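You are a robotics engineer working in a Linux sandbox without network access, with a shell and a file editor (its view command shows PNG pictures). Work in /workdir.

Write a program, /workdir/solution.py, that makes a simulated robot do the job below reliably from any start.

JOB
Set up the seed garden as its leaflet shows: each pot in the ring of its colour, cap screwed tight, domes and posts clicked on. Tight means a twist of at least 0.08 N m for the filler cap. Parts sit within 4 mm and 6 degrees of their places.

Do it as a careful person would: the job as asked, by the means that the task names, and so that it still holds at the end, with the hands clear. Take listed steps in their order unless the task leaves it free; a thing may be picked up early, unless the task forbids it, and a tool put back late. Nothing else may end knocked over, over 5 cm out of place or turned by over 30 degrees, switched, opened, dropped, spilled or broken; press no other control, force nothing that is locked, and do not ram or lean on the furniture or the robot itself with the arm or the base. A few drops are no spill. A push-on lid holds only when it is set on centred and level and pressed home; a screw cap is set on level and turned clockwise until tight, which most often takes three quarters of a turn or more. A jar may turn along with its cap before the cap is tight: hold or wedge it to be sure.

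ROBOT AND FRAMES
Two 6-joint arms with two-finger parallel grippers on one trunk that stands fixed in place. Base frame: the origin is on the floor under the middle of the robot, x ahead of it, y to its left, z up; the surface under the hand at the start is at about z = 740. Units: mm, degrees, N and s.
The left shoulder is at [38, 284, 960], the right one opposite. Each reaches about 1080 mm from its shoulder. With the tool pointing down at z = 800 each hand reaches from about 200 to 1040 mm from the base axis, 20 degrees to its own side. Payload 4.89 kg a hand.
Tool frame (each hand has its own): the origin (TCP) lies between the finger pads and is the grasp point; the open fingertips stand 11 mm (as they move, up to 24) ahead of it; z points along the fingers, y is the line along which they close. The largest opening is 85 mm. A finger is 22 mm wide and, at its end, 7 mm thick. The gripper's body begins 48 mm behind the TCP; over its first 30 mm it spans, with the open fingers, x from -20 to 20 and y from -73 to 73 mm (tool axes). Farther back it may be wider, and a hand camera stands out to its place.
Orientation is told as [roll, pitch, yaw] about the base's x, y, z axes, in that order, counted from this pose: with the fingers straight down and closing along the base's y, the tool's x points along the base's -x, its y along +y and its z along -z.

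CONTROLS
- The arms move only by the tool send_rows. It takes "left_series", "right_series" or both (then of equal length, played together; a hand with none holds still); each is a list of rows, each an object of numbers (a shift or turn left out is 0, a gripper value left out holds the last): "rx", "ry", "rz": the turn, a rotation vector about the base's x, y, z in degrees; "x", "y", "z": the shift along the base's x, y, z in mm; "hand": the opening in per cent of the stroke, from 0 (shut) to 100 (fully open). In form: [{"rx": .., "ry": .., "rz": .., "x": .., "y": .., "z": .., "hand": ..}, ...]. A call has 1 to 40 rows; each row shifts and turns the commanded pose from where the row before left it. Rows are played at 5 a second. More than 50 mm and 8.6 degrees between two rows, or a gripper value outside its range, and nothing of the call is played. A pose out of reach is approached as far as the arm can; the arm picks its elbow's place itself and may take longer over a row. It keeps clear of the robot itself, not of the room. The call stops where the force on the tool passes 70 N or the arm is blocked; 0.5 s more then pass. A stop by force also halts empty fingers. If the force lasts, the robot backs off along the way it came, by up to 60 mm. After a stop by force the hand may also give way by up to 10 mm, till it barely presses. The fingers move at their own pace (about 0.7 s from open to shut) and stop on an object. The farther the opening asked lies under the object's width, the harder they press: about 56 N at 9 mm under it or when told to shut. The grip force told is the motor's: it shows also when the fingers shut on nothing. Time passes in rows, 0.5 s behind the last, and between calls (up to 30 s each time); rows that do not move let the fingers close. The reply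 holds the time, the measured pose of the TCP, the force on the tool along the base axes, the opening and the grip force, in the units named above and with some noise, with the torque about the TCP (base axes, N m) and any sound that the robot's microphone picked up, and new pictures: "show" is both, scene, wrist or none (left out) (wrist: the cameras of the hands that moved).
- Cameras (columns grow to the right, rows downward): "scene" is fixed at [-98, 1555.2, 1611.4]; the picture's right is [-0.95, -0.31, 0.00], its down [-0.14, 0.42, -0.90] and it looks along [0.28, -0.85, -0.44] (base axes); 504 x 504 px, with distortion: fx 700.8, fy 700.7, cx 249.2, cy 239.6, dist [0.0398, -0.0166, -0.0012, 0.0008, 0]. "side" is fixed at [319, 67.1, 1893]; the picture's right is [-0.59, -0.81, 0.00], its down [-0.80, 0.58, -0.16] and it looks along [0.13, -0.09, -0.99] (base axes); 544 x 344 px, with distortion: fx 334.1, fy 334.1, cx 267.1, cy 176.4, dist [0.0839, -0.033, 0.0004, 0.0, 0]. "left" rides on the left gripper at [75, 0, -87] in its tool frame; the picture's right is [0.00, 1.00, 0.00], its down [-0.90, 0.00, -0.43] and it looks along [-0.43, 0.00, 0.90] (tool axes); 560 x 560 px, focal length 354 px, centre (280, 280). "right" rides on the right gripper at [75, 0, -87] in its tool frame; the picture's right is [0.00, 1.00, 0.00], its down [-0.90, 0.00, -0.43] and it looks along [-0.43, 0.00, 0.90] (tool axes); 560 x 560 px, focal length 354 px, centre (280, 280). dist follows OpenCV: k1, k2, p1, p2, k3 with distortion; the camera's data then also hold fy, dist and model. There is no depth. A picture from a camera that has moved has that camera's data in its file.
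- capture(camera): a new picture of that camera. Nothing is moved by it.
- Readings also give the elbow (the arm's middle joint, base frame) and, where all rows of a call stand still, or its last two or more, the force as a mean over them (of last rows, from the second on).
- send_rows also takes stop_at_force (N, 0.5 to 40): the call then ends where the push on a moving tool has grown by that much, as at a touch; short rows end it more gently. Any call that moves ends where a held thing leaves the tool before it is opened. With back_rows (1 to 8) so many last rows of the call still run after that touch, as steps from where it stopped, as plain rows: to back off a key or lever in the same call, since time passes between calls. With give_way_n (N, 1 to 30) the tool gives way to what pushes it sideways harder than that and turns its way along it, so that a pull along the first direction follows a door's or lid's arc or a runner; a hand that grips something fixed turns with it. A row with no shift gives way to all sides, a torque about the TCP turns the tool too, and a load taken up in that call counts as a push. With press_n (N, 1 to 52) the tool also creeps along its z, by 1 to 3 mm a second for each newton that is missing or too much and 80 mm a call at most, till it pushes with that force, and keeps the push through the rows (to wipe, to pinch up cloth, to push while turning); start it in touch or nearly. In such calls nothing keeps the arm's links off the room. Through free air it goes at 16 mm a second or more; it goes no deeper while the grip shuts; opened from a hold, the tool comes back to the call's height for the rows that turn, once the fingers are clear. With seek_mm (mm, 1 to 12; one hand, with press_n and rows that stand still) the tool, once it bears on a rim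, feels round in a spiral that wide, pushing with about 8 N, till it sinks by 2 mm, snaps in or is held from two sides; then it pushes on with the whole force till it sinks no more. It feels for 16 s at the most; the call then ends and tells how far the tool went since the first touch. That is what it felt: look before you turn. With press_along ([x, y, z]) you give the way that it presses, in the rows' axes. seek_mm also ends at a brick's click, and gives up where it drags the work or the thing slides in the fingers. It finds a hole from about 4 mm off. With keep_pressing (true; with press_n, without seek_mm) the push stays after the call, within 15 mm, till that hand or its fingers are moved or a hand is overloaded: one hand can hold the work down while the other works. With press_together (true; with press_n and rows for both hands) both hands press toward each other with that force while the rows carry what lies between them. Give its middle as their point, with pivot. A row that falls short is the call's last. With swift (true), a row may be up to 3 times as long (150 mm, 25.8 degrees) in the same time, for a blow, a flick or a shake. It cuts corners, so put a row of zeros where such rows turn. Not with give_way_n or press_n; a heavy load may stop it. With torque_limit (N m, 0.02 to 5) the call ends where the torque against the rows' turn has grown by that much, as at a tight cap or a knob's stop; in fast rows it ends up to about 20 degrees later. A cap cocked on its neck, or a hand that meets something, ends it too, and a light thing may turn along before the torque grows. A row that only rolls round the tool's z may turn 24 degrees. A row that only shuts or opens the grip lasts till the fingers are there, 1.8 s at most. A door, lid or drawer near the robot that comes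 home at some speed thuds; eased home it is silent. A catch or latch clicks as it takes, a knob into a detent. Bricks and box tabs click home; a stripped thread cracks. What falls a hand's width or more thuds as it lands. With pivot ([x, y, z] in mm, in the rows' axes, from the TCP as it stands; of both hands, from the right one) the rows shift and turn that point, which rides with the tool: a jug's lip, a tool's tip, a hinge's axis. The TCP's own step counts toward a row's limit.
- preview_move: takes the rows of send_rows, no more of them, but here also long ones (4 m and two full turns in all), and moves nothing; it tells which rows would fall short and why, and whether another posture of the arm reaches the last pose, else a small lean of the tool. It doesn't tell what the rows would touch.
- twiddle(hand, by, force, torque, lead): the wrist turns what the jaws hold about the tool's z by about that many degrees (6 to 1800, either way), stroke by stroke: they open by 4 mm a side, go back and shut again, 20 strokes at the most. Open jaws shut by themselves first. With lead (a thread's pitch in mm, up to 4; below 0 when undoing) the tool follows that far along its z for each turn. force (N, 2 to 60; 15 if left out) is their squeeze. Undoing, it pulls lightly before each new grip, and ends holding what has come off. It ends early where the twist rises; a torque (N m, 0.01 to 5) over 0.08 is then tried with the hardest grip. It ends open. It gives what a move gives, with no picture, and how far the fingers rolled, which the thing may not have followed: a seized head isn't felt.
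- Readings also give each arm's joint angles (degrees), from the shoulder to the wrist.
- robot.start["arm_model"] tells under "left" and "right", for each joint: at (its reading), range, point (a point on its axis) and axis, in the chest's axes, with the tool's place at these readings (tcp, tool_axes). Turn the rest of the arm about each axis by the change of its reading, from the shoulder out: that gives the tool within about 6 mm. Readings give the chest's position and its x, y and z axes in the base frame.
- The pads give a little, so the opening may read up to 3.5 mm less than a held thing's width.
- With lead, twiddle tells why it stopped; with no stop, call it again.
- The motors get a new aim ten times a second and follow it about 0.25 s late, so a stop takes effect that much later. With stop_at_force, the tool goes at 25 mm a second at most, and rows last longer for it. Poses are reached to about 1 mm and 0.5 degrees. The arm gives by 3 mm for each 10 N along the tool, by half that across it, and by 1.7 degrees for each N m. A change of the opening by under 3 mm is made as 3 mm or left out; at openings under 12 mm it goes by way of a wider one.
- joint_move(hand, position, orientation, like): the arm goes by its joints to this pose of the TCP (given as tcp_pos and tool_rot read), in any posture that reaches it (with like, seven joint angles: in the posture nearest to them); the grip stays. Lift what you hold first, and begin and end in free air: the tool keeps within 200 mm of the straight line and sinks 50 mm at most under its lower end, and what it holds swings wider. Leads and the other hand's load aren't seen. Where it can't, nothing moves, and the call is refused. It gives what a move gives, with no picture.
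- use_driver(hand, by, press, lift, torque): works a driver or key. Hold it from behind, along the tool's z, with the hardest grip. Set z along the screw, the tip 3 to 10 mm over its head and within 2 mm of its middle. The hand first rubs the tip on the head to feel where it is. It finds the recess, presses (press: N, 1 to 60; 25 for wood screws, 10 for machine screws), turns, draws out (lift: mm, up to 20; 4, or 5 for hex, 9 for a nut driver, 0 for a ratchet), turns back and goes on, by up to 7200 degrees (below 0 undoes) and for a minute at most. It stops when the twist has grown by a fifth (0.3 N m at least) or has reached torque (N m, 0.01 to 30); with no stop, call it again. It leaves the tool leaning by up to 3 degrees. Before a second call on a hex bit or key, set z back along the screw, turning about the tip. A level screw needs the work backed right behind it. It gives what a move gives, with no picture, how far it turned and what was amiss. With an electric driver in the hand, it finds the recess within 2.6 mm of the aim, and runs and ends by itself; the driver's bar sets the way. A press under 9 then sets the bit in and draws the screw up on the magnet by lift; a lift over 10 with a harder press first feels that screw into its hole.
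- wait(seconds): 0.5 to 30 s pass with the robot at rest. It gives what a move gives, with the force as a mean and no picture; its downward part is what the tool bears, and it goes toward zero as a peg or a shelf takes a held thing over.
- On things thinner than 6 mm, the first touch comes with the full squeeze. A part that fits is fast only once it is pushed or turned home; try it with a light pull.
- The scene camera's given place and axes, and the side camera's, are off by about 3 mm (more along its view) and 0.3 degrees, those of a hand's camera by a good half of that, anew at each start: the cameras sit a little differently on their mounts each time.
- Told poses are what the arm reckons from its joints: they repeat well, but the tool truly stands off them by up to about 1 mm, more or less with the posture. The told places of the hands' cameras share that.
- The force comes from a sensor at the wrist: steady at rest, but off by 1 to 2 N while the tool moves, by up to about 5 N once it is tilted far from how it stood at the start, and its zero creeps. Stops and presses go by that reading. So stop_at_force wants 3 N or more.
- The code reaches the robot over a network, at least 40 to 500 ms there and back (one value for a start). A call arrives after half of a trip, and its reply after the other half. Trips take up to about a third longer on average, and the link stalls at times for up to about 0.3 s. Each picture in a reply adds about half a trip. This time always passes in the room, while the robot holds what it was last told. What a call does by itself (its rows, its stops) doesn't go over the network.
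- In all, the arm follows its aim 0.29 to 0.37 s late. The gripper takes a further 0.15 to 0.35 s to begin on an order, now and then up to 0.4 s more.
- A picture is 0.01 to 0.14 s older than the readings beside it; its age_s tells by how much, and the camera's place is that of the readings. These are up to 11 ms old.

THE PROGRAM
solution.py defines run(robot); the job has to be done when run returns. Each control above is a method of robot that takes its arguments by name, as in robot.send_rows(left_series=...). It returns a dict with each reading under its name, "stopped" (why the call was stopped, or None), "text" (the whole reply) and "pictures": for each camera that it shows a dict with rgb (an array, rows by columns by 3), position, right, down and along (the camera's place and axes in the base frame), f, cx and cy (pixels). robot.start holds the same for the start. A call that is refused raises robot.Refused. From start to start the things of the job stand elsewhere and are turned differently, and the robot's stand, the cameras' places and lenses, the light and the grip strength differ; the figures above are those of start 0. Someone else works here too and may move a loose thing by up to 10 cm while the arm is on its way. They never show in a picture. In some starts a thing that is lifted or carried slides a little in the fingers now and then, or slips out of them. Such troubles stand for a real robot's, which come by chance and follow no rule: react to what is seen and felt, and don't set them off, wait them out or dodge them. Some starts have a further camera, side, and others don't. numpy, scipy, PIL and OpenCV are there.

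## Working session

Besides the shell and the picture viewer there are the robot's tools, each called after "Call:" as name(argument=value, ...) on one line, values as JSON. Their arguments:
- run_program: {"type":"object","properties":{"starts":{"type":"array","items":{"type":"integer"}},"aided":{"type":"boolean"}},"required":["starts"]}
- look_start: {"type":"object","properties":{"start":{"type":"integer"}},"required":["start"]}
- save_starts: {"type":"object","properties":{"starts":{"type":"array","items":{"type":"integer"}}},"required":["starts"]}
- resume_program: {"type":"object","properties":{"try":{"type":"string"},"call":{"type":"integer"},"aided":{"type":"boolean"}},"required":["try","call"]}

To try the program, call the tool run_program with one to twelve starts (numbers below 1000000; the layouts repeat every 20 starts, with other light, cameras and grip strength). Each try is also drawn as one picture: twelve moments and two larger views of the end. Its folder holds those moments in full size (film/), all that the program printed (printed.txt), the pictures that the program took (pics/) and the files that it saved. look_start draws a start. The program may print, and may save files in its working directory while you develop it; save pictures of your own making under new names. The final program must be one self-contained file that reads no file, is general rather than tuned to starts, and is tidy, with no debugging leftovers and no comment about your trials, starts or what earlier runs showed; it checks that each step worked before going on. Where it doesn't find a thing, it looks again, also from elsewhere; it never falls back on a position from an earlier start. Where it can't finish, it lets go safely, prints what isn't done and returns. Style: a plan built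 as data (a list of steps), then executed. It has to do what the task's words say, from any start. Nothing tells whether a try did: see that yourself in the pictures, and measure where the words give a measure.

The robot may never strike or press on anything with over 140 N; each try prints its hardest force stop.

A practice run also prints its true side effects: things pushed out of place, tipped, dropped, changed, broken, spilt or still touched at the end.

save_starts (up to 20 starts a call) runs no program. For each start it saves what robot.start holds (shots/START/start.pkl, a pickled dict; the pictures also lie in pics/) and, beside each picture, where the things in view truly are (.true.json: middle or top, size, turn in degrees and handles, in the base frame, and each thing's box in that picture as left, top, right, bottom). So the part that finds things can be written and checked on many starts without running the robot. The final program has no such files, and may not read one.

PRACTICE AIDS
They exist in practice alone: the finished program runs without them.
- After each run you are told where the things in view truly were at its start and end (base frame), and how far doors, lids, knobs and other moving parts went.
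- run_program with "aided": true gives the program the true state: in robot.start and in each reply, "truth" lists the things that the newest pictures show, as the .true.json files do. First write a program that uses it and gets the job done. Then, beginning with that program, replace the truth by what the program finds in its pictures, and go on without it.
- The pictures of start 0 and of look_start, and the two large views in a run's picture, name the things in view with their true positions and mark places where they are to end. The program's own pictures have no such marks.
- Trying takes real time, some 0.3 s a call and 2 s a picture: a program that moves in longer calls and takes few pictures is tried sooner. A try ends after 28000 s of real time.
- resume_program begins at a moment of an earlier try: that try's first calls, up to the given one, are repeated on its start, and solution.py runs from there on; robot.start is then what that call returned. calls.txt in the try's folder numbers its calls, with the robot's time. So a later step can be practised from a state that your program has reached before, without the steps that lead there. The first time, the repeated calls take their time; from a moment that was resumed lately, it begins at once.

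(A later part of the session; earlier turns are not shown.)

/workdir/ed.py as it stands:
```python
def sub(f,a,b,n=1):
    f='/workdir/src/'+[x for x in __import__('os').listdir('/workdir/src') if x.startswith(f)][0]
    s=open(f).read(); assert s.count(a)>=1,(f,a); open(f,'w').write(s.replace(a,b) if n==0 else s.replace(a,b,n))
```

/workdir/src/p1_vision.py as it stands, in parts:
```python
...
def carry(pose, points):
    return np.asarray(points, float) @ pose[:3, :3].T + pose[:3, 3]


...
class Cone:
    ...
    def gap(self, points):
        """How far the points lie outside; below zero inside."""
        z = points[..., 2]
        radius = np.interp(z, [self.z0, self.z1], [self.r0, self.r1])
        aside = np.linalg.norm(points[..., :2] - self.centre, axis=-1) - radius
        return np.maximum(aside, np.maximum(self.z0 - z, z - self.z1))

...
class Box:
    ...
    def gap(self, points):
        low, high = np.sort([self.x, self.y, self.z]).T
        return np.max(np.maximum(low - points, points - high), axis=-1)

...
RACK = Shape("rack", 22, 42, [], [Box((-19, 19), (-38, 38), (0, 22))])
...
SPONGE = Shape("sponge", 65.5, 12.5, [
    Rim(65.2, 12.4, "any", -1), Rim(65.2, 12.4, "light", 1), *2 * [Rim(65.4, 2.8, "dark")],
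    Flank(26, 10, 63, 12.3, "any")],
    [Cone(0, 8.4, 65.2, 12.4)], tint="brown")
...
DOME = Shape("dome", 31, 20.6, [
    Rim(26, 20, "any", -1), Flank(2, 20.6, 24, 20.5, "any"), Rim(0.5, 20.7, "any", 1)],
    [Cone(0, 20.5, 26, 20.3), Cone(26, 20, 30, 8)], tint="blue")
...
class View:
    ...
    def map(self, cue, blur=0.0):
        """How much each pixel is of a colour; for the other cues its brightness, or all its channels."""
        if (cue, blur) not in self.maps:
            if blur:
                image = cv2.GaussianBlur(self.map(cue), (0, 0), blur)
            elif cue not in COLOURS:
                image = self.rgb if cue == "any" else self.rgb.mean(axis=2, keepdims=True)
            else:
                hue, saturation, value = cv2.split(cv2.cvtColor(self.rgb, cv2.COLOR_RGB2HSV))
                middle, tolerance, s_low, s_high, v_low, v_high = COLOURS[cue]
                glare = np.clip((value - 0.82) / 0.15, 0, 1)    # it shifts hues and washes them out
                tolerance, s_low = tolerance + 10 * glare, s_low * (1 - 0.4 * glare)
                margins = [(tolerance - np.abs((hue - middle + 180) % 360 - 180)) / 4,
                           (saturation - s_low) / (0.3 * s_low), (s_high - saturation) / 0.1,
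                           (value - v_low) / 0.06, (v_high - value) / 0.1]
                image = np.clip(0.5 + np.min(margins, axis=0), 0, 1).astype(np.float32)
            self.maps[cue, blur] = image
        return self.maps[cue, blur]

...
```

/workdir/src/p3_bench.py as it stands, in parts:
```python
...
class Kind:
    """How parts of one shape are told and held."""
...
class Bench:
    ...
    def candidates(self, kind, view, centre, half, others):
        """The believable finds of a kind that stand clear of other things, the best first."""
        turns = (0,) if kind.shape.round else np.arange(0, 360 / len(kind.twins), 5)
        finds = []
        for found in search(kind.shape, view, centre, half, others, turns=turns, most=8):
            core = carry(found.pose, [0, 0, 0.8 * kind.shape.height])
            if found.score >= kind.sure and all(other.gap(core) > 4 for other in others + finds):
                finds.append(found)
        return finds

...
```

```bash
cd /workdir && cat src/p4_job.py; cat src/hooks.py; cat build.py
```

```text
# ---------------------------------------------------------------------------- finishing a joint
# Each of these begins with the part resting in its seat, in the fingers or not.

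CAP_TORQUE = 0.15
STROKE_YAW = 110


def let_go(bench, arm, part):
    if arm.load:
        bench.release(arm)


def press_till_click(arm):
    """Pushes ever harder till a click is heard; no fit withstands the last of these forces."""
    for force in (15, 27, 39, 50):
        if not any("snap" in sound or "click" in sound for sound in arm.sounds):
            arm.press(force)


def push_home(bench, arm, part):
    """Pushes the part home in the grip; should it slide there, the palm takes over."""
    if not arm.load:
        bench.take_hold(arm, part)
    press_till_click(arm)
    bench.release(arm)


def tap_home(bench, arm, part):
    """Presses a thin part home from above with the shut fingers."""
    let_go(bench, arm, part)
    bench.fingertips_on(arm, part)
    press_till_click(arm)
    arm.move(above(arm.tool, 20), pace=20, opening=part.kind.width + 11)


def screw_tight(bench, arm, part):
    """Turns the cap clockwise about its own axis, stroke by stroke, till the twist tells that it is tight."""
    if not arm.load:
        bench.take_hold(arm, part)
    axis = shift(*origin(part.pose))

    def at_yaw(yaw):
        return axis @ turn(z=yaw - yaw_of(arm.aim)) @ inverse(axis) @ arm.aim

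    for _ in range(6):
        yaws = np.arange(yaw_of(arm.aim), -STROKE_YAW, -4)[1:]
        stopped = len(yaws) and arm.press(8, *map(at_yaw, yaws), torque_limit=CAP_TORQUE)
        if stopped:
            break
        again = at_yaw(STROKE_YAW)
        bench.release(arm)
        arm.move(at_height(again, arm.aim[2, 3]), within=1)
        arm.sink(again)
        bench.close_on(arm, part)
    bench.release(arm)
    if "torque" not in str(stopped):
        raise Mishap(f"the {part.name} did not come tight")


# ---------------------------------------------------------------------------- the plan

@dataclass(eq=False)
class Step:
    part: str
    onto: tuple         # the one or two parts that take it
    seat: tuple         # its origin in their frame
    depth: float        # how far it goes in
    finish: callable = let_go
    proud: float = 0    # how far over its seat it rests before it is finished
    drop: float = 0     # the last of the way, where the fingers cannot follow


POT_ORDER = list(enumerate(("orange", "yellow", "purple", "green"), 1))
PLAN = [
    Step("float", ("tank",), (*SLEEVE, 22.3), 12),
    Step("deck", ("tank",), (0, 0, 68.2), 34),
    Step("cap", ("deck",), (*NECK, 11.8), 10, screw_tight, proud=4),
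    *[Step(f"{colour} pot", ("deck",), (*RINGS[colour], -30.5), 41) for _, colour in POT_ORDER],
    *[Step(f"sponge {number}", (f"{colour} pot",), (0, 0, 3), 57, drop=12) for number, colour in POT_ORDER],
    *[Step(f"dome {number}", (f"{colour} pot",), (0, 0, 53.5), 15, tap_home, proud=2) for number, colour in POT_ORDER],
    *[Step(f"post {number}", (f"lug {number}",), (0, 0, 29.5), 14, push_home, proud=3) for number in (1, 2)],
    Step("lamp bar", ("post 1", "post 2"), (0, 0, 140), 16)]


def seat_of(bench, step):
    first, last = (bench.parts[step.onto[index]].pose for index in (0, -1))
    if len(step.onto) == 2:
        way = origin(first) - origin(last)
        first = shift(*origin(last) + way / 2) @ turn(z=np.degrees(np.arctan2(way[1], way[0])))
    return first @ shift(*step.seat)


def placing(bench, arm, step):
    """The hand's pose at which its load is in the seat."""
    seat, part = seat_of(bench, step), arm.load
    tools = [seat @ turn(z=twin) @ inverse(arm.in_hand) for twin in part.kind.twins]
    return bench.roomiest(tools, part.kind.width + 11, part, yaw_of(arm.tool))


def bring(bench, arm, step):
    """Measures seat and load, and holds the one just over the other."""
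    (distance, more_yaw, aside), garden = arm.load.kind.peek, bench.garden
    yaw = yaw_of(placing(bench, arm, step)) + more_yaw
    for base in (bench.parts[name] for name in step.onto):
        target = carry(base.pose, [*step.seat[:2], base.shape.height])
        view = bench.look_at(arm, target, distance, yaw, aside=aside)
        garden_seen = bench.follow(garden, [view], 0.5)
        if not (base is not garden and bench.follow(base, [view], 0.4) or garden_seen):
            bench.hunt(arm, garden, view)
            raise Mishap(f"the {base.name} is not where it was")
    bench.measure_load(arm, view)
    bench.travel(arm, above(placing(bench, arm, step), step.depth + 22))
    bench.measure_load(arm, arm.look())


def lower(bench, arm, step):
    """Lowers the load into its seat by feel; where it sticks, it is eased in with a yielding hand."""
    goal = above(placing(bench, arm, step), step.drop)
    arm.move(above(goal, step.depth - step.drop + 4), pace=20, within=0.8)
    arm.sounds.clear()
    if arm.feel(above(goal, -2)) > step.proud + 4.5:
        arm.press(10, give_way_n=2)
        if arm.feel(above(arm.tool, 1), at_height(arm.tool, goal[2, 3] - 2)) > step.proud + 4.5:
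            arm.move(above(arm.tool, 20), pace=10)
            raise Mishap(f"the {step.part} would not go in")


def sits(bench, arm, step, proud=0.0):
    """Measures the part from near by and from above; tells whether it sits in its seat, or so far proud of it."""
    part, seat = bench.parts[step.part], seat_of(bench, step)
    if len(part.kind.twins) == 2 and length(turn_between(seat, part.pose)) > 90:
        seat = seat @ turn(z=180)
    part.shape, part.pose, near = part.kind.seated or part.kind.shape, seat, arm.look()
    top = carry(seat, [0, 0, part.shape.height])
    far = bench.look_at(arm, top, 190 if part.shape.round else 330, yaw_of(arm.tool))
    if part is not bench.garden and bench.parts["deck"].fitted:
        bench.follow(bench.garden, [far], 0.5)
    found = bench.measure(part, [far, near], seat, rise=3)
    miss = origin(found.pose) - origin(seat)
    part.lost = (found.score < 0.8 * part.kind.sure or length(miss[:2]) > 4 or not -4 < miss[2] < 3 + proud
                 or length(turn_between(seat, found.pose)) > 3)
    if not part.lost:
        part.pose = at_height(bench.measure(part, [far], seat).pose, seat[2, 3])
    return not part.lost


def carry_out(bench, step):
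    part, arm = bench.parts[step.part], bench.working
    at_seat = part.lost and length((origin(part.pose) - origin(seat_of(bench, step)))[:2]) < 40
    if not (at_seat and sits(bench, arm, step, step.proud)):
        if not arm.load:
            arm = bench.fetch(part)
        bring(bench, arm, step)
        lower(bench, arm, step)
    step.finish(bench, arm, part)
    if not sits(bench, arm, step):
        raise Mishap(f"the {part.name} does not sit in its place")
    part.fitted = True


def persist(bench, action, *arguments):
    """Takes the action up afresh after each mishap; tells whether it came off."""
    for _ in range(3):
        try:
            action(bench, *arguments)
            return True
        except (Mishap, bench.robot.Refused) as mishap:
            print(f"Taking it up again: {mishap}")
    return False


def run(robot):
    bench, steps = Bench(robot), list(PLAN)
    if persist(bench, Bench.survey):
        while steps and persist(bench, carry_out, steps[0]):
            steps.pop(0)
    persist(bench, Bench.clear_away)
    print("Not done: " + ", ".join(step.part for step in steps) if steps else "The seed garden is set up.")


# ============================================================ DEV HOOKS (not in the final program)
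import pickle as _pk, time as _tm, base64 as _b64, traceback as _tb, re as _re
_LOG = open("log.txt", "w"); _S = {"n": 0, "views": [], "fits": [], "depth": 0, "t0": _tm.time(), "truth": {}, "step": -1}
def _log(*a): print(*a, file=_LOG, flush=True)
def _f(v, d=1): return "[" + " ".join(f"{x:.{d}f}" for x in v) + "]"
def _p(T): return f"{_f(origin(T))} h{heading(T):.1f} l{lean(T):.1f}"
_KNOWN = _re.compile(r"^(time_s|left_|right_|chest|picture|left joints allow|right joints allow)")
class _Robot:
    def __init__(s, r): s.r = r; s.start = r.start; s.Refused = r.Refused
    def __getattr__(s, name):
        fn = getattr(s.r, name)
        def call(**k):
            try: r = fn(**k)
            except Exception as e: _log("   !!", name, repr(e)[:300]); raise
            _S["n"] += 1
            if r.get("truth"): _S["last_truth"] = r["truth"]
            if name == "capture": return r
            side = k.get("hand") or ("left" if "left_series" in k else "right" if "right_series" in k else _S.get("side", "left")); _S["side"] = side
            rows = k.get(side + "_series", []); opts = {a: b for a, b in k.items() if "series" not in a and a != "hand"}
            if side + "_tcp_pos" not in r: _log(f"  #{_S['n']} {name} {r['text'][:300]}"); return r
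            extra = " | ".join(l for l in r["text"].split("\n") if l.strip() and not _KNOWN.match(l))
            extra = extra.replace("; the commanded pose now lies on the row's line, as far along as the tool got", "").replace("the force on the tool changed by as much as was asked", "TOUCH")
            hand = [round(x["hand"] * .853, 1) for x in rows if "hand" in x][:1]
            _log(f"  #{_S['n']} t{r['time_s']:.0f} {side[0]} {name if name != 'send_rows' else len(rows)} {opts or ''}{hand or ''} -> {_f(r[side+'_tcp_pos'])} {_f(r[side+'_tool_rot'])} "
                 f"F{_f(r.get(side+'_mean force', r[side+'_force']))} T{_f(r[side+'_wrist_torque'],3)} w{r[side+'_grip_width']} g{r[side+'_grasp_force']} {extra}")
            return r
        return call
_SH = {**{k: v for k, v in list(globals().items()) if isinstance(v, Shape)}, **{f"{k}[{c}]": s for k, v in list(globals().items()) if isinstance(v, dict) for c, s in v.items() if isinstance(s, Shape)}}
def _sn(shape): return next(k for k, v in _SH.items() if v.edges is shape.edges)
_look0 = Arm.look
def _look(self):
    v = _look0(self); v.n = _S["n"]; v.side = self.side
    _S["views"].append(dict(n=v.n, side=self.side, told=v.told, tool=v.tool, w=v.opening, white=v.lens.white, mount=v.lens.mount, f=v.focal, mid=v.middle,
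        parts=[(_sn(p.shape), p.pose.copy(), getattr(p, "name", "")) for p in _S["bench"].others()], load=self.load and self.load.name, truth=_S.get("last_truth"), step=_S["step"]))
    _log(f"  #{v.n} look {self.side}")
    return v
Arm.look = _look
_fit0, _search0, _me0, _ml0 = fit, search, Bench.measure, Bench.measure_load
def _rec(tag, t, pose, views, frame=None, more=""):
    ns = [v.n for v in views]; d = origin(t.pose) - origin(pose)
    if frame is not None: d = d @ frame[:3, :3]
    _log(f"     {tag} {ns} {t.score:.2f} {_p(t.pose)} d{_f(d)} {more}"); _S["fits"].append((ns, _sn(t.shape), t.pose, t.score, views[0].lens.mount))
def _deep(fn, *a, **k):
    _S["depth"] += 1
    try: return fn(*a, **k)
    finally: _S["depth"] -= 1
def fit(shape, pose, views, slack, others=(), *a, **k):
    t = _fit0(shape, pose, views, slack, others, *a, **k); m = views[0].lens.mount
    if not _S["depth"]: _rec("fit " + shape.name, t, pose, views, more="mount " + _f(origin(m),2) + _f(turn_between(np.eye(4), m),2) if k.get("mount_slack") else "")
    return t
def _me(self, part, views, pose, *a, **k):
    import sys
    t = _deep(_me0, self, part, views, pose, *a, **k); who = sys._getframe(1).f_code.co_name
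    if who != "check_neighbours" or t.score < part.kind.sure: _rec(f"{who} {part.name}", t, pose, views, more=_tr(part, pose=t.pose))
    return t
def _tr(part, frame=None, pose=None):
    """truth minus estimate"""
    T = _S.get("last_truth"); pose = part.pose if pose is None else pose
    if not T: return ""
    key = {"float": "float", "deck": "deck", "tank": "tank", "cap": "cap", "lamp": "bar"}.get(part.name.split()[0], part.name if "pot" in part.name else part.name.split()[0]).replace(" pot", " net pot")
    C = [t for t in T if key in t["name"]]
    if not C: return ""
    h = {"deck": 31, "float": 80, "sponge": 66}.get(key, part.shape.height); c = carry(pose, [0, 0, h / 2]); t = min(C, key=lambda t: length(np.array(t["centre"]) - c)); d = np.array(t["centre"]) - c
    return f" TRUE{_f(d, 0)} tilt{t['tilt']}"
def _ml(self, arm, view):
    part, before = arm.load, arm.load.pose
    try: _deep(_ml0, self, arm, view)
    finally:
        t = Thing(part.shape, part.pose, rate(part.shape, part.pose, [view])); G = arm.in_hand @ DOWN
        _rec("load " + part.name, t, before, [view], arm.tool, f"in hand {_f(origin(G))} {_f(turn_between(np.eye(4), G))}" + _tr(part, arm.tool))
Bench.measure, Bench.measure_load = _me, _ml
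def search(shape, view, centre, *a, **k):
    t0 = _tm.time(); f = _deep(_search0, shape, view, centre, *a, **k)
    if f and f[0].score > 0.45 or _S["step"] >= 0: _log(f"     search {shape.name} #{view.n} z{centre[2]:.0f} {_tm.time()-t0:.1f}s " + "; ".join(f"{t.score:.2f} {_f(origin(t.pose),0)}" for t in f[:5 if _S["step"] < 0 else 2]))
    for t in f[:4]:
        if t.score > 0.4: _S["fits"].append(([view.n], _sn(shape), t.pose, t.score, view.lens.mount))
    return f
_M0 = Mishap.__init__
def _mi(self, *a): _M0(self, *a); _log("  MISHAP", *a)
Mishap.__init__ = _mi
def _dump(b):
    return dict(parts=[{**vars(p), "shape": _sn(p.shape), "kind": None} for p in b.parts.values()], racks=[r.pose for r in b.racks], level=b.level, working=b.working and b.working.side,
        arms={s: dict(aim=a.aim, bias=a.bias, lens=a.lens and (a.lens.white, a.lens.mount), calibrated=a.calibrated, camera=a.camera) for s, a in b.arms.items()}, n=_S["n"])
_co0, _B0, _sv0, _run0 = carry_out, Bench.__init__, Bench.survey, run
def _Bi(self, robot):
    if _RESUME:
        robot.start = dict(robot.start); robot.start["pictures"] = {s: {"position": [0, 0, 0]} for s in ("left", "right")}
    _B0(self, robot); _S["bench"] = self
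Bench.__init__ = _Bi
def _sv(self, *a):
    if not _RESUME or _S.get("resumed"): return _sv0(self, *a)
    st = _pk.loads(_b64.b64decode(_RESUME)); _S["n"] = st["n"]; _S["first"] = st["step"]; _S["resumed"] = True
    for d in st["parts"]:
        p = Part(d["name"], KIT.get(d["name"]) or Kind(LUG, 0.4), d["pose"]); vars(p).update({**d, "kind": p.kind, "shape": _SH[d["shape"]]}); self.parts[p.name] = p
    self.racks = [Thing(RACK, p) for p in st["racks"]]
    self.level = st["level"]; self.working = self.arms.get(st["working"])
    for s, d in st["arms"].items():
        a = self.arms[s]; a.aim, a.calibrated, a.camera = d["aim"], d["calibrated"], d["camera"]; a.lens = d["lens"] and Lens(*d["lens"]); a.bias = d["bias"]; a.tool = shift(*a.bias) @ a.tool
Bench.survey = _sv
class _Stop(BaseException): pass
def carry_out(bench, step):
    i = next(i for i, s in enumerate(PLAN) if s is step)
    if i < _S.get("first", 0): return
    if i != _S["step"]:
        bench.robot.wait(seconds=0.5) if _SNAP else None
        _S["step"] = i; _pk.dump(dict(_dump(bench), step=i), open(f"state{i}.pkl", "wb"))
    if i > _LAST: raise _Stop
    _log(f"== step {i} {step.part} -> {step.onto[0]}  (call {_S['n']}, real {_tm.time()-_S['t0']:.0f}s)")
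    return _co0(bench, step)
def run(robot):
    try: _run0(_Robot(robot))
    except _Stop: pass
    except Exception: _log(_tb.format_exc()); print(_tb.format_exc()[-150:])
    finally:
        _log(f"== end real {_tm.time()-_S['t0']:.0f}s"); _pk.dump({k: _S[k] for k in ("views", "fits")}, open("views.pkl", "wb"))
"""build.py final | dev [last=N] [resume=runs/X:step]"""
import sys,base64,pickle,glob
src=''.join(open(f).read() for f in sorted(glob.glob('/workdir/src/p[0-9]_*.py')))
o=dict(a.split('=') for a in sys.argv[2:])
if sys.argv[1]!='final':
    res=''
    if 'resume' in o:
        d,i=o['resume'].split(':'); b=open(f'{d}/state{i}.pkl','rb').read(); res=base64.b64encode(b).decode(); print('resume at call',pickle.loads(b)['n'])
    src+=f"\n_RESUME={res!r}\n_LAST={o.get('last',99)}\n_SNAP={o.get('snap',1)}\n"+open('/workdir/src/hooks.py').read()
    if 'extra' in o: src+=open(o['extra']).read()
open('/workdir/solution.py','w').write(src); compile(src,'s','exec')
```

```bash
cd /workdir && nproc && free -g | head -2 && python3 - <<'E'
from ed import sub
sub('p3','Kind(SPONGE, 0.5,','Kind(SPONGE, 0.66,')
sub('p3','Kind(DOME, 0.42,','Kind(DOME, 0.66,')
sub('p4','for _ in range(3):\n        try:','for _ in range(4):\n        try:')
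E
python3 build.py dev last=3 && cat lg.sh && ls
```

```text
2
               total        used        free      shared  buff/cache   available
Mem:               3           0           3           0           0           3
#!/bin/bash
# lg.sh run [from-step [to-step]] : condensed log (no plain moves)
d=$(python3 -c "import glob,sys;r='$1'.split('_');print(glob.glob('runs/%03d_start%s'%(int(r[0]),r[1] if len(r)>1 else '*'))[0])")
awk -v a=${2:--1} -v b=${3:-99} 'BEGIN{s=-1} /^== step/{s=$3} s>=a&&s<=b' $d/log.txt | grep -v ' look \| wait ' | grep -Ev '^  #[0-9]+ t[0-9]+ . [0-9]+  -> .* g[-0-9.]+ $' | sed "s/'stop_at_force'/saf/; s/stopped in row/row/; s/ (\(left\|right\) hand)//; s/the \(left\|right\) tool went since the first touch/went/" | cut -c1-${W:-260}
build.py
cs.py
dev.py
ed.py
ev.py
grid.py
lg.sh
m0.py
m1.py
m2.py
m3.py
m4.py
pics
prof.py
rescore.py
runs
shots
show.py
side.py
solution.py
src
start0
t.png
t1.png
t1.py
t2.png
t2.py
tools_list.py
up.py
v
x_side.py
```

Call:
run_program(starts=[2,3], aided=true)

```text
start 2: the program ran to its end; ended at 5 s after 3 calls; force stops 0; side effects: none; picture: runs/017_start2/film.png
truly, at the start (base frame, mm): garden tank middle [486.0, 29.0, 787.0], turned -91.0 degrees; level float middle [543.0, 256.0, 790.0], turned -91.0 degrees; grow deck middle [429.0, 374.0, 765.0], turned -1.0 degrees; green net pot middle [462.0, -206.0, 780.0], turned -91.0 degrees; seed sponge middle [310.0, -275.0, 783.0], turned -91.0 degrees; purple net pot middle [310.0, -205.0, 780.0], turned -91.0 degrees; seed sponge middle [386.0, -275.0, 783.0], turned -91.0 degrees; yellow net pot middle [538.0, -207.0, 780.0], turned -91.0 degrees; seed sponge middle [462.0, -276.0, 783.0], turned -91.0 degrees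; orange net pot middle [386.0, -205.0, 780.0], turned -91.0 degrees; seed sponge middle [538.0, -277.0, 783.0], turned -91.0 degrees; lamp bar middle [336.0, 30.0, 757.0], turned -91.0 degrees; filler cap middle [323.0, 258.0, 758.0], turned -91.0 degrees; sprouting dome middle [309.0, -345.0, 765.0], turned -91.0 degrees; sprouting dome middle [385.0, -345.0, 765.0], turned -91.0 degrees; sprouting dome middle [461.0, -346.0, 765.0], turned -91.0 degrees
truly, at the end (base frame, mm): garden tank middle [486.0, 29.0, 787.0], turned -91.0 degrees; level float middle [543.0, 256.0, 790.0], turned -91.0 degrees; grow deck middle [429.0, 374.0, 765.0], turned -1.0 degrees; green net pot middle [462.0, -206.0, 780.0], turned -91.0 degrees; seed sponge middle [310.0, -275.0, 783.0], turned -91.0 degrees; purple net pot middle [310.0, -205.0, 780.0], turned -91.0 degrees; seed sponge middle [386.0, -275.0, 783.0], turned -91.0 degrees; yellow net pot middle [538.0, -207.0, 780.0], turned -91.0 degrees; seed sponge middle [462.0, -276.0, 783.0], turned -91.0 degrees; orange net pot middle [386.0, -205.0, 780.0], turned -91.0 degrees; seed sponge middle [538.0, -277.0, 783.0], turned -91.0 degrees; lamp bar middle [336.0, 30.0, 757.0], turned -91.0 degrees; filler cap middle [323.0, 258.0, 758.0], turned -91.0 degrees; sprouting dome middle [309.0, -345.0, 765.0], turned -91.0 degrees; sprouting dome middle [385.0, -345.0, 765.0], turned -91.0 degrees; sprouting dome middle [461.0, -346.0, 765.0], turned -91.0 degrees
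ip(step, -1, 1)
    ~~~~~~^^^^^^^^
ValueError: shape mismatch: value array of shape (37,) could not be broadcast to indexing result of shape (37,289)

start 3: the program ran to its end; ended at 5 s after 3 calls; force stops 0; side effects: none; picture: runs/017_start3/film.png
truly, at the start (base frame, mm): garden tank middle [520.0, 144.0, 787.0], turned -87.0 degrees; level float middle [564.0, 374.0, 790.0], turned -87.0 degrees; grow deck middle [444.0, 486.0, 765.0], turned 3.0 degrees; green net pot middle [508.0, -92.0, 780.0], turned -87.0 degrees; seed sponge middle [359.0, -168.0, 783.0], turned -87.0 degrees; purple net pot middle [356.0, -99.0, 780.0], turned -87.0 degrees; seed sponge middle [435.0, -165.0, 783.0], turned -87.0 degrees; yellow net pot middle [584.0, -88.0, 780.0], turned -87.0 degrees; seed sponge middle [511.0, -162.0, 783.0], turned -87.0 degrees; orange net pot middle [432.0, -95.0, 780.0], turned -87.0 degrees; seed sponge middle [587.0, -158.0, 783.0], turned -87.0 degrees; lamp bar middle [370.0, 137.0, 757.0], turned -87.0 degrees; filler cap middle [345.0, 364.0, 758.0], turned -87.0 degrees; sprouting dome middle [363.0, -238.0, 765.0], turned -87.0 degrees; sprouting dome middle [438.0, -235.0, 765.0], turned -87.0 degrees; sprouting dome middle [514.0, -232.0, 765.0], turned -87.0 degrees
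truly, at the end (base frame, mm): garden tank middle [520.0, 144.0, 787.0], turned -87.0 degrees; level float middle [564.0, 374.0, 790.0], turned -87.0 degrees; grow deck middle [444.0, 486.0, 765.0], turned 3.0 degrees; green net pot middle [508.0, -92.0, 780.0], turned -87.0 degrees; seed sponge middle [359.0, -168.0, 783.0], turned -87.0 degrees; purple net pot middle [356.0, -99.0, 780.0], turned -87.0 degrees; seed sponge middle [435.0, -165.0, 783.0], turned -87.0 degrees; yellow net pot middle [584.0, -88.0, 780.0], turned -87.0 degrees; seed sponge middle [511.0, -162.0, 783.0], turned -87.0 degrees; orange net pot middle [432.0, -95.0, 780.0], turned -87.0 degrees; seed sponge middle [587.0, -158.0, 783.0], turned -87.0 degrees; lamp bar middle [370.0, 137.0, 757.0], turned -87.0 degrees; filler cap middle [345.0, 364.0, 758.0], turned -87.0 degrees; sprouting dome middle [363.0, -238.0, 765.0], turned -87.0 degrees; sprouting dome middle [438.0, -235.0, 765.0], turned -87.0 degrees; sprouting dome middle [514.0, -232.0, 765.0], turned -87.0 degrees
ip(step, -1, 1)
    ~~~~~~^^^^^^^^
ValueError: shape mismatch: value array of shape (53,) could not be broadcast to indexing result of shape (53,289)
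```

```bash
cd /workdir && python3 - <<'E'
from ed import sub
sub('p1','image = cv2.GaussianBlur(self.map(cue), (0, 0), blur)','image = cv2.GaussianBlur(self.map(cue), (0, 0), blur).reshape(self.map(cue).shape)')
E
python3 build.py dev last=3 && cat ev.py && time python3 ev.py 2>&1 | tail -30
```

```text
import sys,json
exec(open('/workdir/show.py').read().split("if __name__")[0])
if len(sys.argv)>1: exec(open(sys.argv[1]).read())
names={'seed sponge':SPONGE,'sprouting dome':DOME}
R={}
def ev(v,T,z,tag):
    for nm,sh in names.items():
        tr=[np.array([*t['centre'][:2],z]) for t in T if t['name']==nm]
        vis=[c for c in tr if read(v.free,v.project(c+square(24,24)+[0,0,sh.height])).min()>.99]
        f=search(sh,v,np.mean([t['centre'] for t in T if t['name']=='seed sponge'],0)*[1,1,0]+[0,0,z],160,most=8)
        for c in vis: R.setdefault((tag,nm,'t'),[]).append(max([x.score for x in f if length(origin(x.pose)-c)<6],default=0))
        if nm=='sprouting dome': tr+=[2*tr[-1]-tr[-2]]+[a-(tr[1]-tr[0])*k for a in tr[:1] for k in (1,-1,-2,-3)] if len(tr)>1 else []
        if len(tr)>2: R.setdefault((tag,nm,'f'),[]).append(max([x.score for x in f if all(length(origin(x.pose)-c)>10 for c in tr)],default=0))
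for s in list(range(100,120,1)):
    S=pickle.load(open(f'shots/{s}/start.pkl','rb')); T=json.load(open(f'shots/{s}/pics/000_right.true.json'))['things']
    if not any(t['name']=='seed sponge' for t in T): continue
    for g in (1,1.6):
        p=dict(S['pictures']['right']); w=white_of(p['rgb']); p['rgb']=np.clip(p['rgb']*float(g),0,255).astype(np.uint8)
        ev(View(p,Lens(w),toolpose(S['right_tcp_pos'],S['right_tool_rot']),85.3),T,750,g)
V,F=views(runof('15_3'))
for n in (10,24,26,28):
    v=mk(V[n]); ev(v,V[n]['truth'],748,'s3')
for k in sorted(R,key=str): a=np.sort(R[k]); print(k,len(a),np.round(a[:4] if k[2]=='t' else a[::-1][:3],2),round(np.median(a),2))
('s3', 'seed sponge', 'f') 4 [0. 0. 0.] 0.0
('s3', 'seed sponge', 't') 14 [0.88 0.89 0.89 0.89] 0.92
('s3', 'sprouting dome', 'f') 4 [0. 0. 0.] 0.0
('s3', 'sprouting dome', 't') 11 [0.   0.83 0.85 0.85] 0.96
(1, 'seed sponge', 'f') 20 [0.51 0.46 0.44] 0.35
(1, 'seed sponge', 't') 33 [0.88 0.88 0.89 0.92] 0.95
(1, 'sprouting dome', 'f') 20 [0.46 0.45 0.43] 0.0
(1, 'sprouting dome', 't') 16 [0.97 0.99 1.   1.  ] 1.0
(1.6, 'seed sponge', 'f') 20 [0.56 0.55 0.51] 0.43
(1.6, 'seed sponge', 't') 33 [0.88 0.88 0.89 0.92] 0.95
(1.6, 'sprouting dome', 'f') 20 [0.62 0.43 0.42] 0.0
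(1.6, 'sprouting dome', 't') 16 [0.   0.97 0.99 0.99] 1.0
real	0m27.435s
user	0m27.098s
sys	0m0.324s
```

Call:
run_program(starts=[2,3], aided=true)

```text
start 2: the program ran to its end; ended at 256 s after 112 calls; force stops 0; side effects: none; picture: runs/018_start2/film.png
truly, at the start (base frame, mm): garden tank middle [486.0, 29.0, 787.0], turned -91.0 degrees; level float middle [543.0, 256.0, 790.0], turned -91.0 degrees; grow deck middle [429.0, 374.0, 765.0], turned -1.0 degrees; green net pot middle [462.0, -206.0, 780.0], turned -91.0 degrees; seed sponge middle [310.0, -275.0, 783.0], turned -91.0 degrees; purple net pot middle [310.0, -205.0, 780.0], turned -91.0 degrees; seed sponge middle [386.0, -275.0, 783.0], turned -91.0 degrees; yellow net pot middle [538.0, -207.0, 780.0], turned -91.0 degrees; seed sponge middle [462.0, -276.0, 783.0], turned -91.0 degrees; orange net pot middle [386.0, -205.0, 780.0], turned -91.0 degrees; seed sponge middle [538.0, -277.0, 783.0], turned -91.0 degrees; lamp bar middle [336.0, 30.0, 757.0], turned -91.0 degrees; filler cap middle [323.0, 258.0, 758.0], turned -91.0 degrees; sprouting dome middle [309.0, -345.0, 765.0], turned -91.0 degrees; sprouting dome middle [385.0, -345.0, 765.0], turned -91.0 degrees; sprouting dome middle [461.0, -346.0, 765.0], turned -91.0 degrees
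truly, at the end (base frame, mm): garden tank middle [486.0, 29.0, 787.0], turned -91.0 degrees; level float middle [521.0, 95.0, 812.0], turned -136.0 degrees; grow deck middle [486.0, 29.0, 833.0], turned -91.0 degrees; green net pot middle [462.0, -206.0, 780.0], turned -91.0 degrees; seed sponge middle [310.0, -275.0, 783.0], turned -91.0 degrees; purple net pot middle [310.0, -205.0, 780.0], turned -91.0 degrees; seed sponge middle [386.0, -275.0, 783.0], turned -91.0 degrees; yellow net pot middle [538.0, -207.0, 780.0], turned -91.0 degrees; seed sponge middle [462.0, -276.0, 783.0], turned -91.0 degrees; orange net pot middle [386.0, -205.0, 780.0], turned -91.0 degrees; seed sponge middle [538.0, -277.0, 783.0], turned -91.0 degrees; lamp bar middle [336.0, 30.0, 757.0], turned -91.0 degrees; filler cap middle [323.0, 258.0, 758.0], turned -91.0 degrees; sprouting dome middle [309.0, -345.0, 765.0], turned -91.0 degrees; sprouting dome middle [385.0, -345.0, 765.0], turned -91.0 degrees; sprouting dome middle [461.0, -346.0, 765.0], turned -91.0 degrees
Taking it up again: the dome 1 is nowhere to be seen
Taking it up again: the dome 3 is nowhere to be seen
Taking it up again: the dome 1 is nowhere to be seen
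Taking it up again: the dome 3 is nowhere to be seen
Not done: cap, orange pot, yellow pot, purple pot, green pot, sponge 1, sponge 2, sponge 3, sponge 4, dome 1, dome 2, dome 3, dome 4, post 1, post 2, lamp bar

start 3: the program ran to its end; ended at 251 s after 111 calls; force stops 0; side effects: none; picture: runs/018_start3/film.png
truly, at the start (base frame, mm): garden tank middle [520.0, 144.0, 787.0], turned -87.0 degrees; level float middle [564.0, 374.0, 790.0], turned -87.0 degrees; grow deck middle [444.0, 486.0, 765.0], turned 3.0 degrees; green net pot middle [508.0, -92.0, 780.0], turned -87.0 degrees; seed sponge middle [359.0, -168.0, 783.0], turned -87.0 degrees; purple net pot middle [356.0, -99.0, 780.0], turned -87.0 degrees; seed sponge middle [435.0, -165.0, 783.0], turned -87.0 degrees; yellow net pot middle [584.0, -88.0, 780.0], turned -87.0 degrees; seed sponge middle [511.0, -162.0, 783.0], turned -87.0 degrees; orange net pot middle [432.0, -95.0, 780.0], turned -87.0 degrees; seed sponge middle [587.0, -158.0, 783.0], turned -87.0 degrees; lamp bar middle [370.0, 137.0, 757.0], turned -87.0 degrees; filler cap middle [345.0, 364.0, 758.0], turned -87.0 degrees; sprouting dome middle [363.0, -238.0, 765.0], turned -87.0 degrees; sprouting dome middle [438.0, -235.0, 765.0], turned -87.0 degrees; sprouting dome middle [514.0, -232.0, 765.0], turned -87.0 degrees
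truly, at the end (base frame, mm): garden tank middle [520.0, 144.0, 787.0], turned -87.0 degrees; level float middle [552.0, 211.0, 812.0], turned -40.0 degrees; grow deck middle [520.0, 144.0, 833.0], turned -88.0 degrees; green net pot middle [508.0, -92.0, 780.0], turned -87.0 degrees; seed sponge middle [359.0, -168.0, 783.0], turned -87.0 degrees; purple net pot middle [356.0, -99.0, 780.0], turned -87.0 degrees; seed sponge middle [435.0, -165.0, 783.0], turned -87.0 degrees; yellow net pot middle [584.0, -88.0, 780.0], turned -87.0 degrees; seed sponge middle [511.0, -162.0, 783.0], turned -87.0 degrees; orange net pot middle [432.0, -95.0, 780.0], turned -87.0 degrees; seed sponge middle [587.0, -158.0, 783.0], turned -87.0 degrees; lamp bar middle [370.0, 137.0, 757.0], turned -87.0 degrees; filler cap middle [345.0, 364.0, 758.0], turned -87.0 degrees; sprouting dome middle [363.0, -238.0, 765.0], turned -87.0 degrees; sprouting dome middle [438.0, -235.0, 765.0], turned -87.0 degrees; sprouting dome middle [514.0, -232.0, 765.0], turned -87.0 degrees
Taking it up again: the dome 1 is nowhere to be seen
Taking it up again: the dome 1 is nowhere to be seen
Taking it up again: the dome 1 is nowhere to be seen
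Taking it up again: the dome 1 is nowhere to be seen
Not done: cap, orange pot, yellow pot, purple pot, green pot, sponge 1, sponge 2, sponge 3, sponge 4, dome 1, dome 2, dome 3, dome 4, post 1, post 2, lamp bar
```

```bash
cd /workdir && W=220 ./lg.sh 18_2 -1 -1 | grep -v '^  #' | tail -20; W=220 ./lg.sh 18_2 2 2 | head -30;  W=220 ./lg.sh 18_3 -1 -1 | grep -i dome
```

```text
     search tank #3 z750 15.5s 0.83 [485 30 750]; 0.66 [485 30 750]; 0.18 [508 30 750]; 0.13 [502 23 750]; 0.12 [486 36 750]
     search deck #5 z750 4.9s 1.00 [428 375 750]; 0.25 [430 379 750]; 0.25 [428 375 750]; 0.23 [421 395 750]; 0.23 [426 355 750]
     search lamp bar #5 z750 1.6s 0.47 [336 147 750]; 0.47 [336 151 750]; 0.36 [336 189 750]; 0.23 [604 114 750]; 0.18 [430 332 750]
     search float #5 z750 0.2s 0.95 [542 257 750]; 0.25 [493 237 750]; 0.23 [568 240 750]
     search cap #5 z750 0.3s 0.84 [322 259 750]; 0.42 [468 184 750]; 0.33 [527 156 750]; 0.25 [340 185 750]; 0.23 [297 328 750]
     search post #5 z750 0.8s 0.88 [392 258 750]; 0.79 [467 258 750]; 0.47 [421 119 750]; 0.43 [454 315 750]; 0.41 [399 316 750]
     search dome #5 z750 0.6s 0.79 [399 355 750]; 0.76 [456 356 750]; 0.74 [333 358 750]; 0.00 [522 357 750]; 0.00 [545 119 750]
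     search lamp bar #7 z750 1.8s 1.00 [335 31 750]; 0.68 [335 50 750]; 0.53 [335 102 750]; 0.51 [334 -43 750]; 0.51 [334 -57 750]
     search sponge #10 z750 0.4s 0.95 [386 -276 750]; 0.89 [461 -277 750]; 0.88 [537 -278 750]; 0.87 [310 -275 750]; 0.46 [394 -213 750]
     search dome #10 z750 0.6s 0.97 [309 -345 750]; 0.96 [537 -348 750]; 0.90 [385 -346 750]; 0.86 [461 -347 750]; 0.00 [549 -200 750]
     search green pot #10 z750 0.4s 0.65 [462 -207 750]; 0.16 [453 -211 750]; 0.00 [465 -130 750]; 0.00 [448 -234 750]; 0.00 [536 -90 750]
     search purple pot #10 z750 0.4s 0.76 [310 -205 750]; 0.27 [266 -168 750]; 0.00 [345 -135 750]; 0.00 [282 -214 750]; 0.00 [369 -179 750]
     search yellow pot #10 z750 0.5s 0.80 [538 -207 750]; 0.00 [462 -207 750]; 0.00 [446 -234 750]; 0.00 [550 -278 750]; 0.00 [461 -278 750]
     search orange pot #10 z750 0.6s 0.76 [386 -206 750]; 0.00 [310 -206 750]; 0.00 [538 -208 750]; 0.00 [448 -234 750]; 0.00 [550 -278 750]
== step 2 cap -> deck  (call 62, real 186s)
  #63 t166 l 14 [54.0] -> [322.2 259.2 949.8] [0.0 -0.2 0.1] F[-0.8 0.1 -0.0] T[0.060 -0.100 0.010] w54.0 g0.0 
     follow cap [64] 0.92 [321.1 259.2 750.9] h0.0 l0.0 d[-0.6 0.2 0.0]  TRUE[2 -1 -1] tilt0
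     check_neighbours dome 1 [64] 0.16 [395.3 349.3 750.9] h-0.0 l0.0 d[-4.1 -5.6 0.0]  TRUE[-10 -694 -1] tilt0
     search dome #64 z751 0.5s 0.29 [280 422 751]; 0.20 [538 274 751]
     search dome #64 z741 0.5s 0.37 [551 288 741]; 0.29 [281 429 741]
     search dome #66 z751 0.6s 0.30 [503 201 751]; 0.23 [494 212 751]
     search dome #66 z741 0.6s 0.33 [503 195 741]; 0.29 [499 207 741]
     search dome #68 z751 0.6s 0.32 [282 248 751]; 0.00 [333 178 751]
     search dome #68 z741 0.5s 0.28 [282 252 741]; 0.27 [284 436 741]
     search dome #70 z751 0.5s 0.36 [555 440 751]; 0.27 [502 447 751]
     search dome #70 z741 0.5s 0.35 [561 439 741]; 0.26 [526 446 741]
     search dome #72 z751 0.6s 0.37 [495 258 751]; 0.29 [405 256 751]
     search dome #72 z741 0.6s 0.20 [560 179 741]; 0.13 [498 285 741]
     search dome #74 z751 0.5s 0.32 [381 213 751]; 0.19 [560 430 751]
     search dome #74 z741 0.5s 0.19 [447 224 741]; 0.19 [565 433 741]
  MISHAP the dome 1 is nowhere to be seen
== step 2 cap -> deck  (call 74, real 211s)
  #75 t189 l 7 [54.0] -> [321.1 258.8 949.3] [0.0 0.2 -0.1] F[-0.8 -0.4 -0.1] T[0.030 -0.010 0.000] w54.0 g0.0 
     follow cap [76] 0.86 [321.0 259.1 750.9] h0.0 l0.0 d[-0.1 -0.1 0.0]  TRUE[2 -1 -1] tilt0
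     check_neighbours dome 3 [76] 0.05 [334.6 358.1 750.9] h0.0 l0.0 d[2.0 -0.1 0.0]  TRUE[-26 -703 -1] tilt0
     search dome #76 z751 0.4s 0.31 [281 422 751]; 0.00 [334 185 751]
     search dome #76 z741 0.5s 0.29 [281 429 741]; 0.15 [501 284 741]
     search dome #78 z751 0.5s 0.30 [440 220 751]; 0.30 [285 261 751]
     search dome #78 z741 0.5s 0.24 [296 176 741]; 0.19 [285 436 741]
     search dome #80 z751 0.5s 0.25 [279 433 751]; 0.00 [333 178 751]
     search dome #80 z741 0.5s 0.33 [277 265 741]; 0.21 [280 436 741]
     search dome #82 z751 0.4s 0.28 [489 247 751]; 0.27 [461 243 751]
     search dome #82 z741 0.4s 0.30 [282 439 741]; 0.28 [467 235 741]
     search dome #84 z751 0.5s 0.35 [429 263 751]; 0.34 [285 255 751]
     search dome #5 z748 0.6s 0.77 [350 463 748]; 0.76 [544 465 748]; 0.75 [416 465 748]; 0.75 [473 467 748]; 0.00 [564 447 748]
```

```bash
cd /workdir && python3 show.py 18_2 t.png 700 2 5 10
```

```text
(no output)
```

View /workdir/t.png

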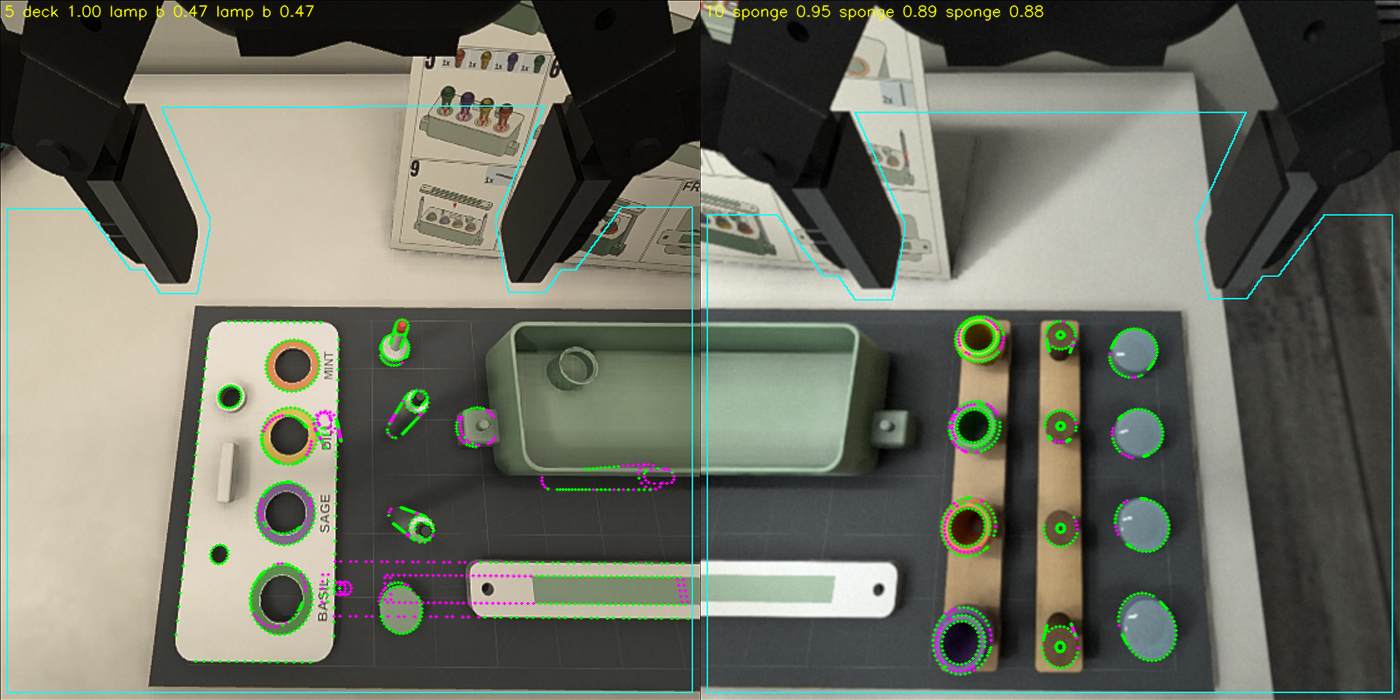

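```bash
cd /workdir && python3 - <<'E'
from ed import sub
sub('p3','''            core = carry(found.pose, [0, 0, 0.8 * kind.shape.height])
            if found.score >= kind.sure and all(other.gap(core) > 4 for other in others + finds):
''','''            core = carry(found.pose, np.linspace([0, 0, 0], [0, 0, kind.shape.height], 9))
            rivals = [other for other in others + finds if other.shape is not RACK]
            if found.score >= kind.sure and all(other.gap(core).min() > 4 for other in rivals):
''')
E
python3 build.py dev last=3
```

```text
(no output)
```

Call:
run_program(starts=[2,3], aided=true)

```text
start 2: the program ran to its end; ended at 340 s after 132 calls; force stops 0; side effects: none; picture: runs/019_start2/film.png
truly, at the start (base frame, mm): garden tank middle [486.0, 29.0, 787.0], turned -91.0 degrees; level float middle [543.0, 256.0, 790.0], turned -91.0 degrees; grow deck middle [429.0, 374.0, 765.0], turned -1.0 degrees; green net pot middle [462.0, -206.0, 780.0], turned -91.0 degrees; seed sponge middle [310.0, -275.0, 783.0], turned -91.0 degrees; purple net pot middle [310.0, -205.0, 780.0], turned -91.0 degrees; seed sponge middle [386.0, -275.0, 783.0], turned -91.0 degrees; yellow net pot middle [538.0, -207.0, 780.0], turned -91.0 degrees; seed sponge middle [462.0, -276.0, 783.0], turned -91.0 degrees; orange net pot middle [386.0, -205.0, 780.0], turned -91.0 degrees; seed sponge middle [538.0, -277.0, 783.0], turned -91.0 degrees; lamp bar middle [336.0, 30.0, 757.0], turned -91.0 degrees; filler cap middle [323.0, 258.0, 758.0], turned -91.0 degrees; sprouting dome middle [309.0, -345.0, 765.0], turned -91.0 degrees; sprouting dome middle [385.0, -345.0, 765.0], turned -91.0 degrees; sprouting dome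 middle [461.0, -346.0, 765.0], turned -91.0 degrees
truly, at the end (base frame, mm): garden tank middle [486.0, 29.0, 787.0], turned -91.0 degrees; level float middle [520.0, 95.0, 812.0], turned -137.0 degrees; grow deck middle [485.0, 29.0, 833.0], turned -91.0 degrees; green net pot middle [462.0, -206.0, 780.0], turned -91.0 degrees; seed sponge middle [309.0, -275.0, 783.0], turned -91.0 degrees; purple net pot middle [310.0, -205.0, 780.0], turned -91.0 degrees; seed sponge middle [385.0, -275.0, 783.0], turned -91.0 degrees; yellow net pot middle [538.0, -207.0, 780.0], turned -91.0 degrees; seed sponge middle [461.0, -276.0, 783.0], turned -91.0 degrees; orange net pot middle [464.0, -70.0, 817.0], turned -91.0 degrees; seed sponge middle [537.0, -277.0, 783.0], turned -91.0 degrees; lamp bar middle [336.0, 30.0, 757.0], turned -91.0 degrees; filler cap middle [518.0, -37.0, 837.0], turned 135.0 degrees; sprouting dome middle [309.0, -345.0, 765.0], turned -91.0 degrees; sprouting dome middle [385.0, -345.0, 765.0], turned -91.0 degrees; sprouting dome middle [461.0, -346.0, 765.0], turned -91.0 degrees

start 3: the program ran to its end; ended at 394 s after 157 calls; force stops 0; side effects: none; picture: runs/019_start3/film.png
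truly, at the start (base frame, mm): garden tank middle [520.0, 144.0, 787.0], turned -87.0 degrees; level float middle [564.0, 374.0, 790.0], turned -87.0 degrees; grow deck middle [444.0, 486.0, 765.0], turned 3.0 degrees; green net pot middle [508.0, -92.0, 780.0], turned -87.0 degrees; seed sponge middle [359.0, -168.0, 783.0], turned -87.0 degrees; purple net pot middle [356.0, -99.0, 780.0], turned -87.0 degrees; seed sponge middle [435.0, -165.0, 783.0], turned -87.0 degrees; yellow net pot middle [584.0, -88.0, 780.0], turned -87.0 degrees; seed sponge middle [511.0, -162.0, 783.0], turned -87.0 degrees; orange net pot middle [432.0, -95.0, 780.0], turned -87.0 degrees; seed sponge middle [587.0, -158.0, 783.0], turned -87.0 degrees; lamp bar middle [370.0, 137.0, 757.0], turned -87.0 degrees; filler cap middle [345.0, 364.0, 758.0], turned -87.0 degrees; sprouting dome middle [363.0, -238.0, 765.0], turned -87.0 degrees; sprouting dome middle [438.0, -235.0, 765.0], turned -87.0 degrees; sprouting dome middle [514.0, -232.0, 765.0], turned -87.0 degrees
truly, at the end (base frame, mm): garden tank middle [519.0, 144.0, 787.0], turned -88.0 degrees; level float middle [551.0, 211.0, 812.0], turned -40.0 degrees; grow deck middle [518.0, 142.0, 833.0], turned -88.0 degrees; green net pot middle [508.0, -92.0, 780.0], turned -87.0 degrees; seed sponge middle [359.0, -169.0, 783.0], turned -87.0 degrees; purple net pot middle [356.0, -99.0, 780.0], turned -87.0 degrees; seed sponge middle [435.0, -165.0, 783.0], turned -87.0 degrees; yellow net pot middle [584.0, -88.0, 780.0], turned -87.0 degrees; seed sponge middle [511.0, -162.0, 783.0], turned -87.0 degrees; orange net pot middle [503.0, 43.0, 817.0], turned -71.0 degrees; seed sponge middle [587.0, -158.0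, 783.0], turned -87.0 degrees; lamp bar middle [370.0, 137.0, 757.0], turned -87.0 degrees; filler cap middle [555.0, 78.0, 837.0], turned 51.0 degrees; sprouting dome middle [363.0, -238.0, 765.0], turned -87.0 degrees; sprouting dome middle [438.0, -235.0, 765.0], turned -87.0 degrees; sprouting dome middle [514.0, -232.0, 765.0], turned -87.0 degrees
```

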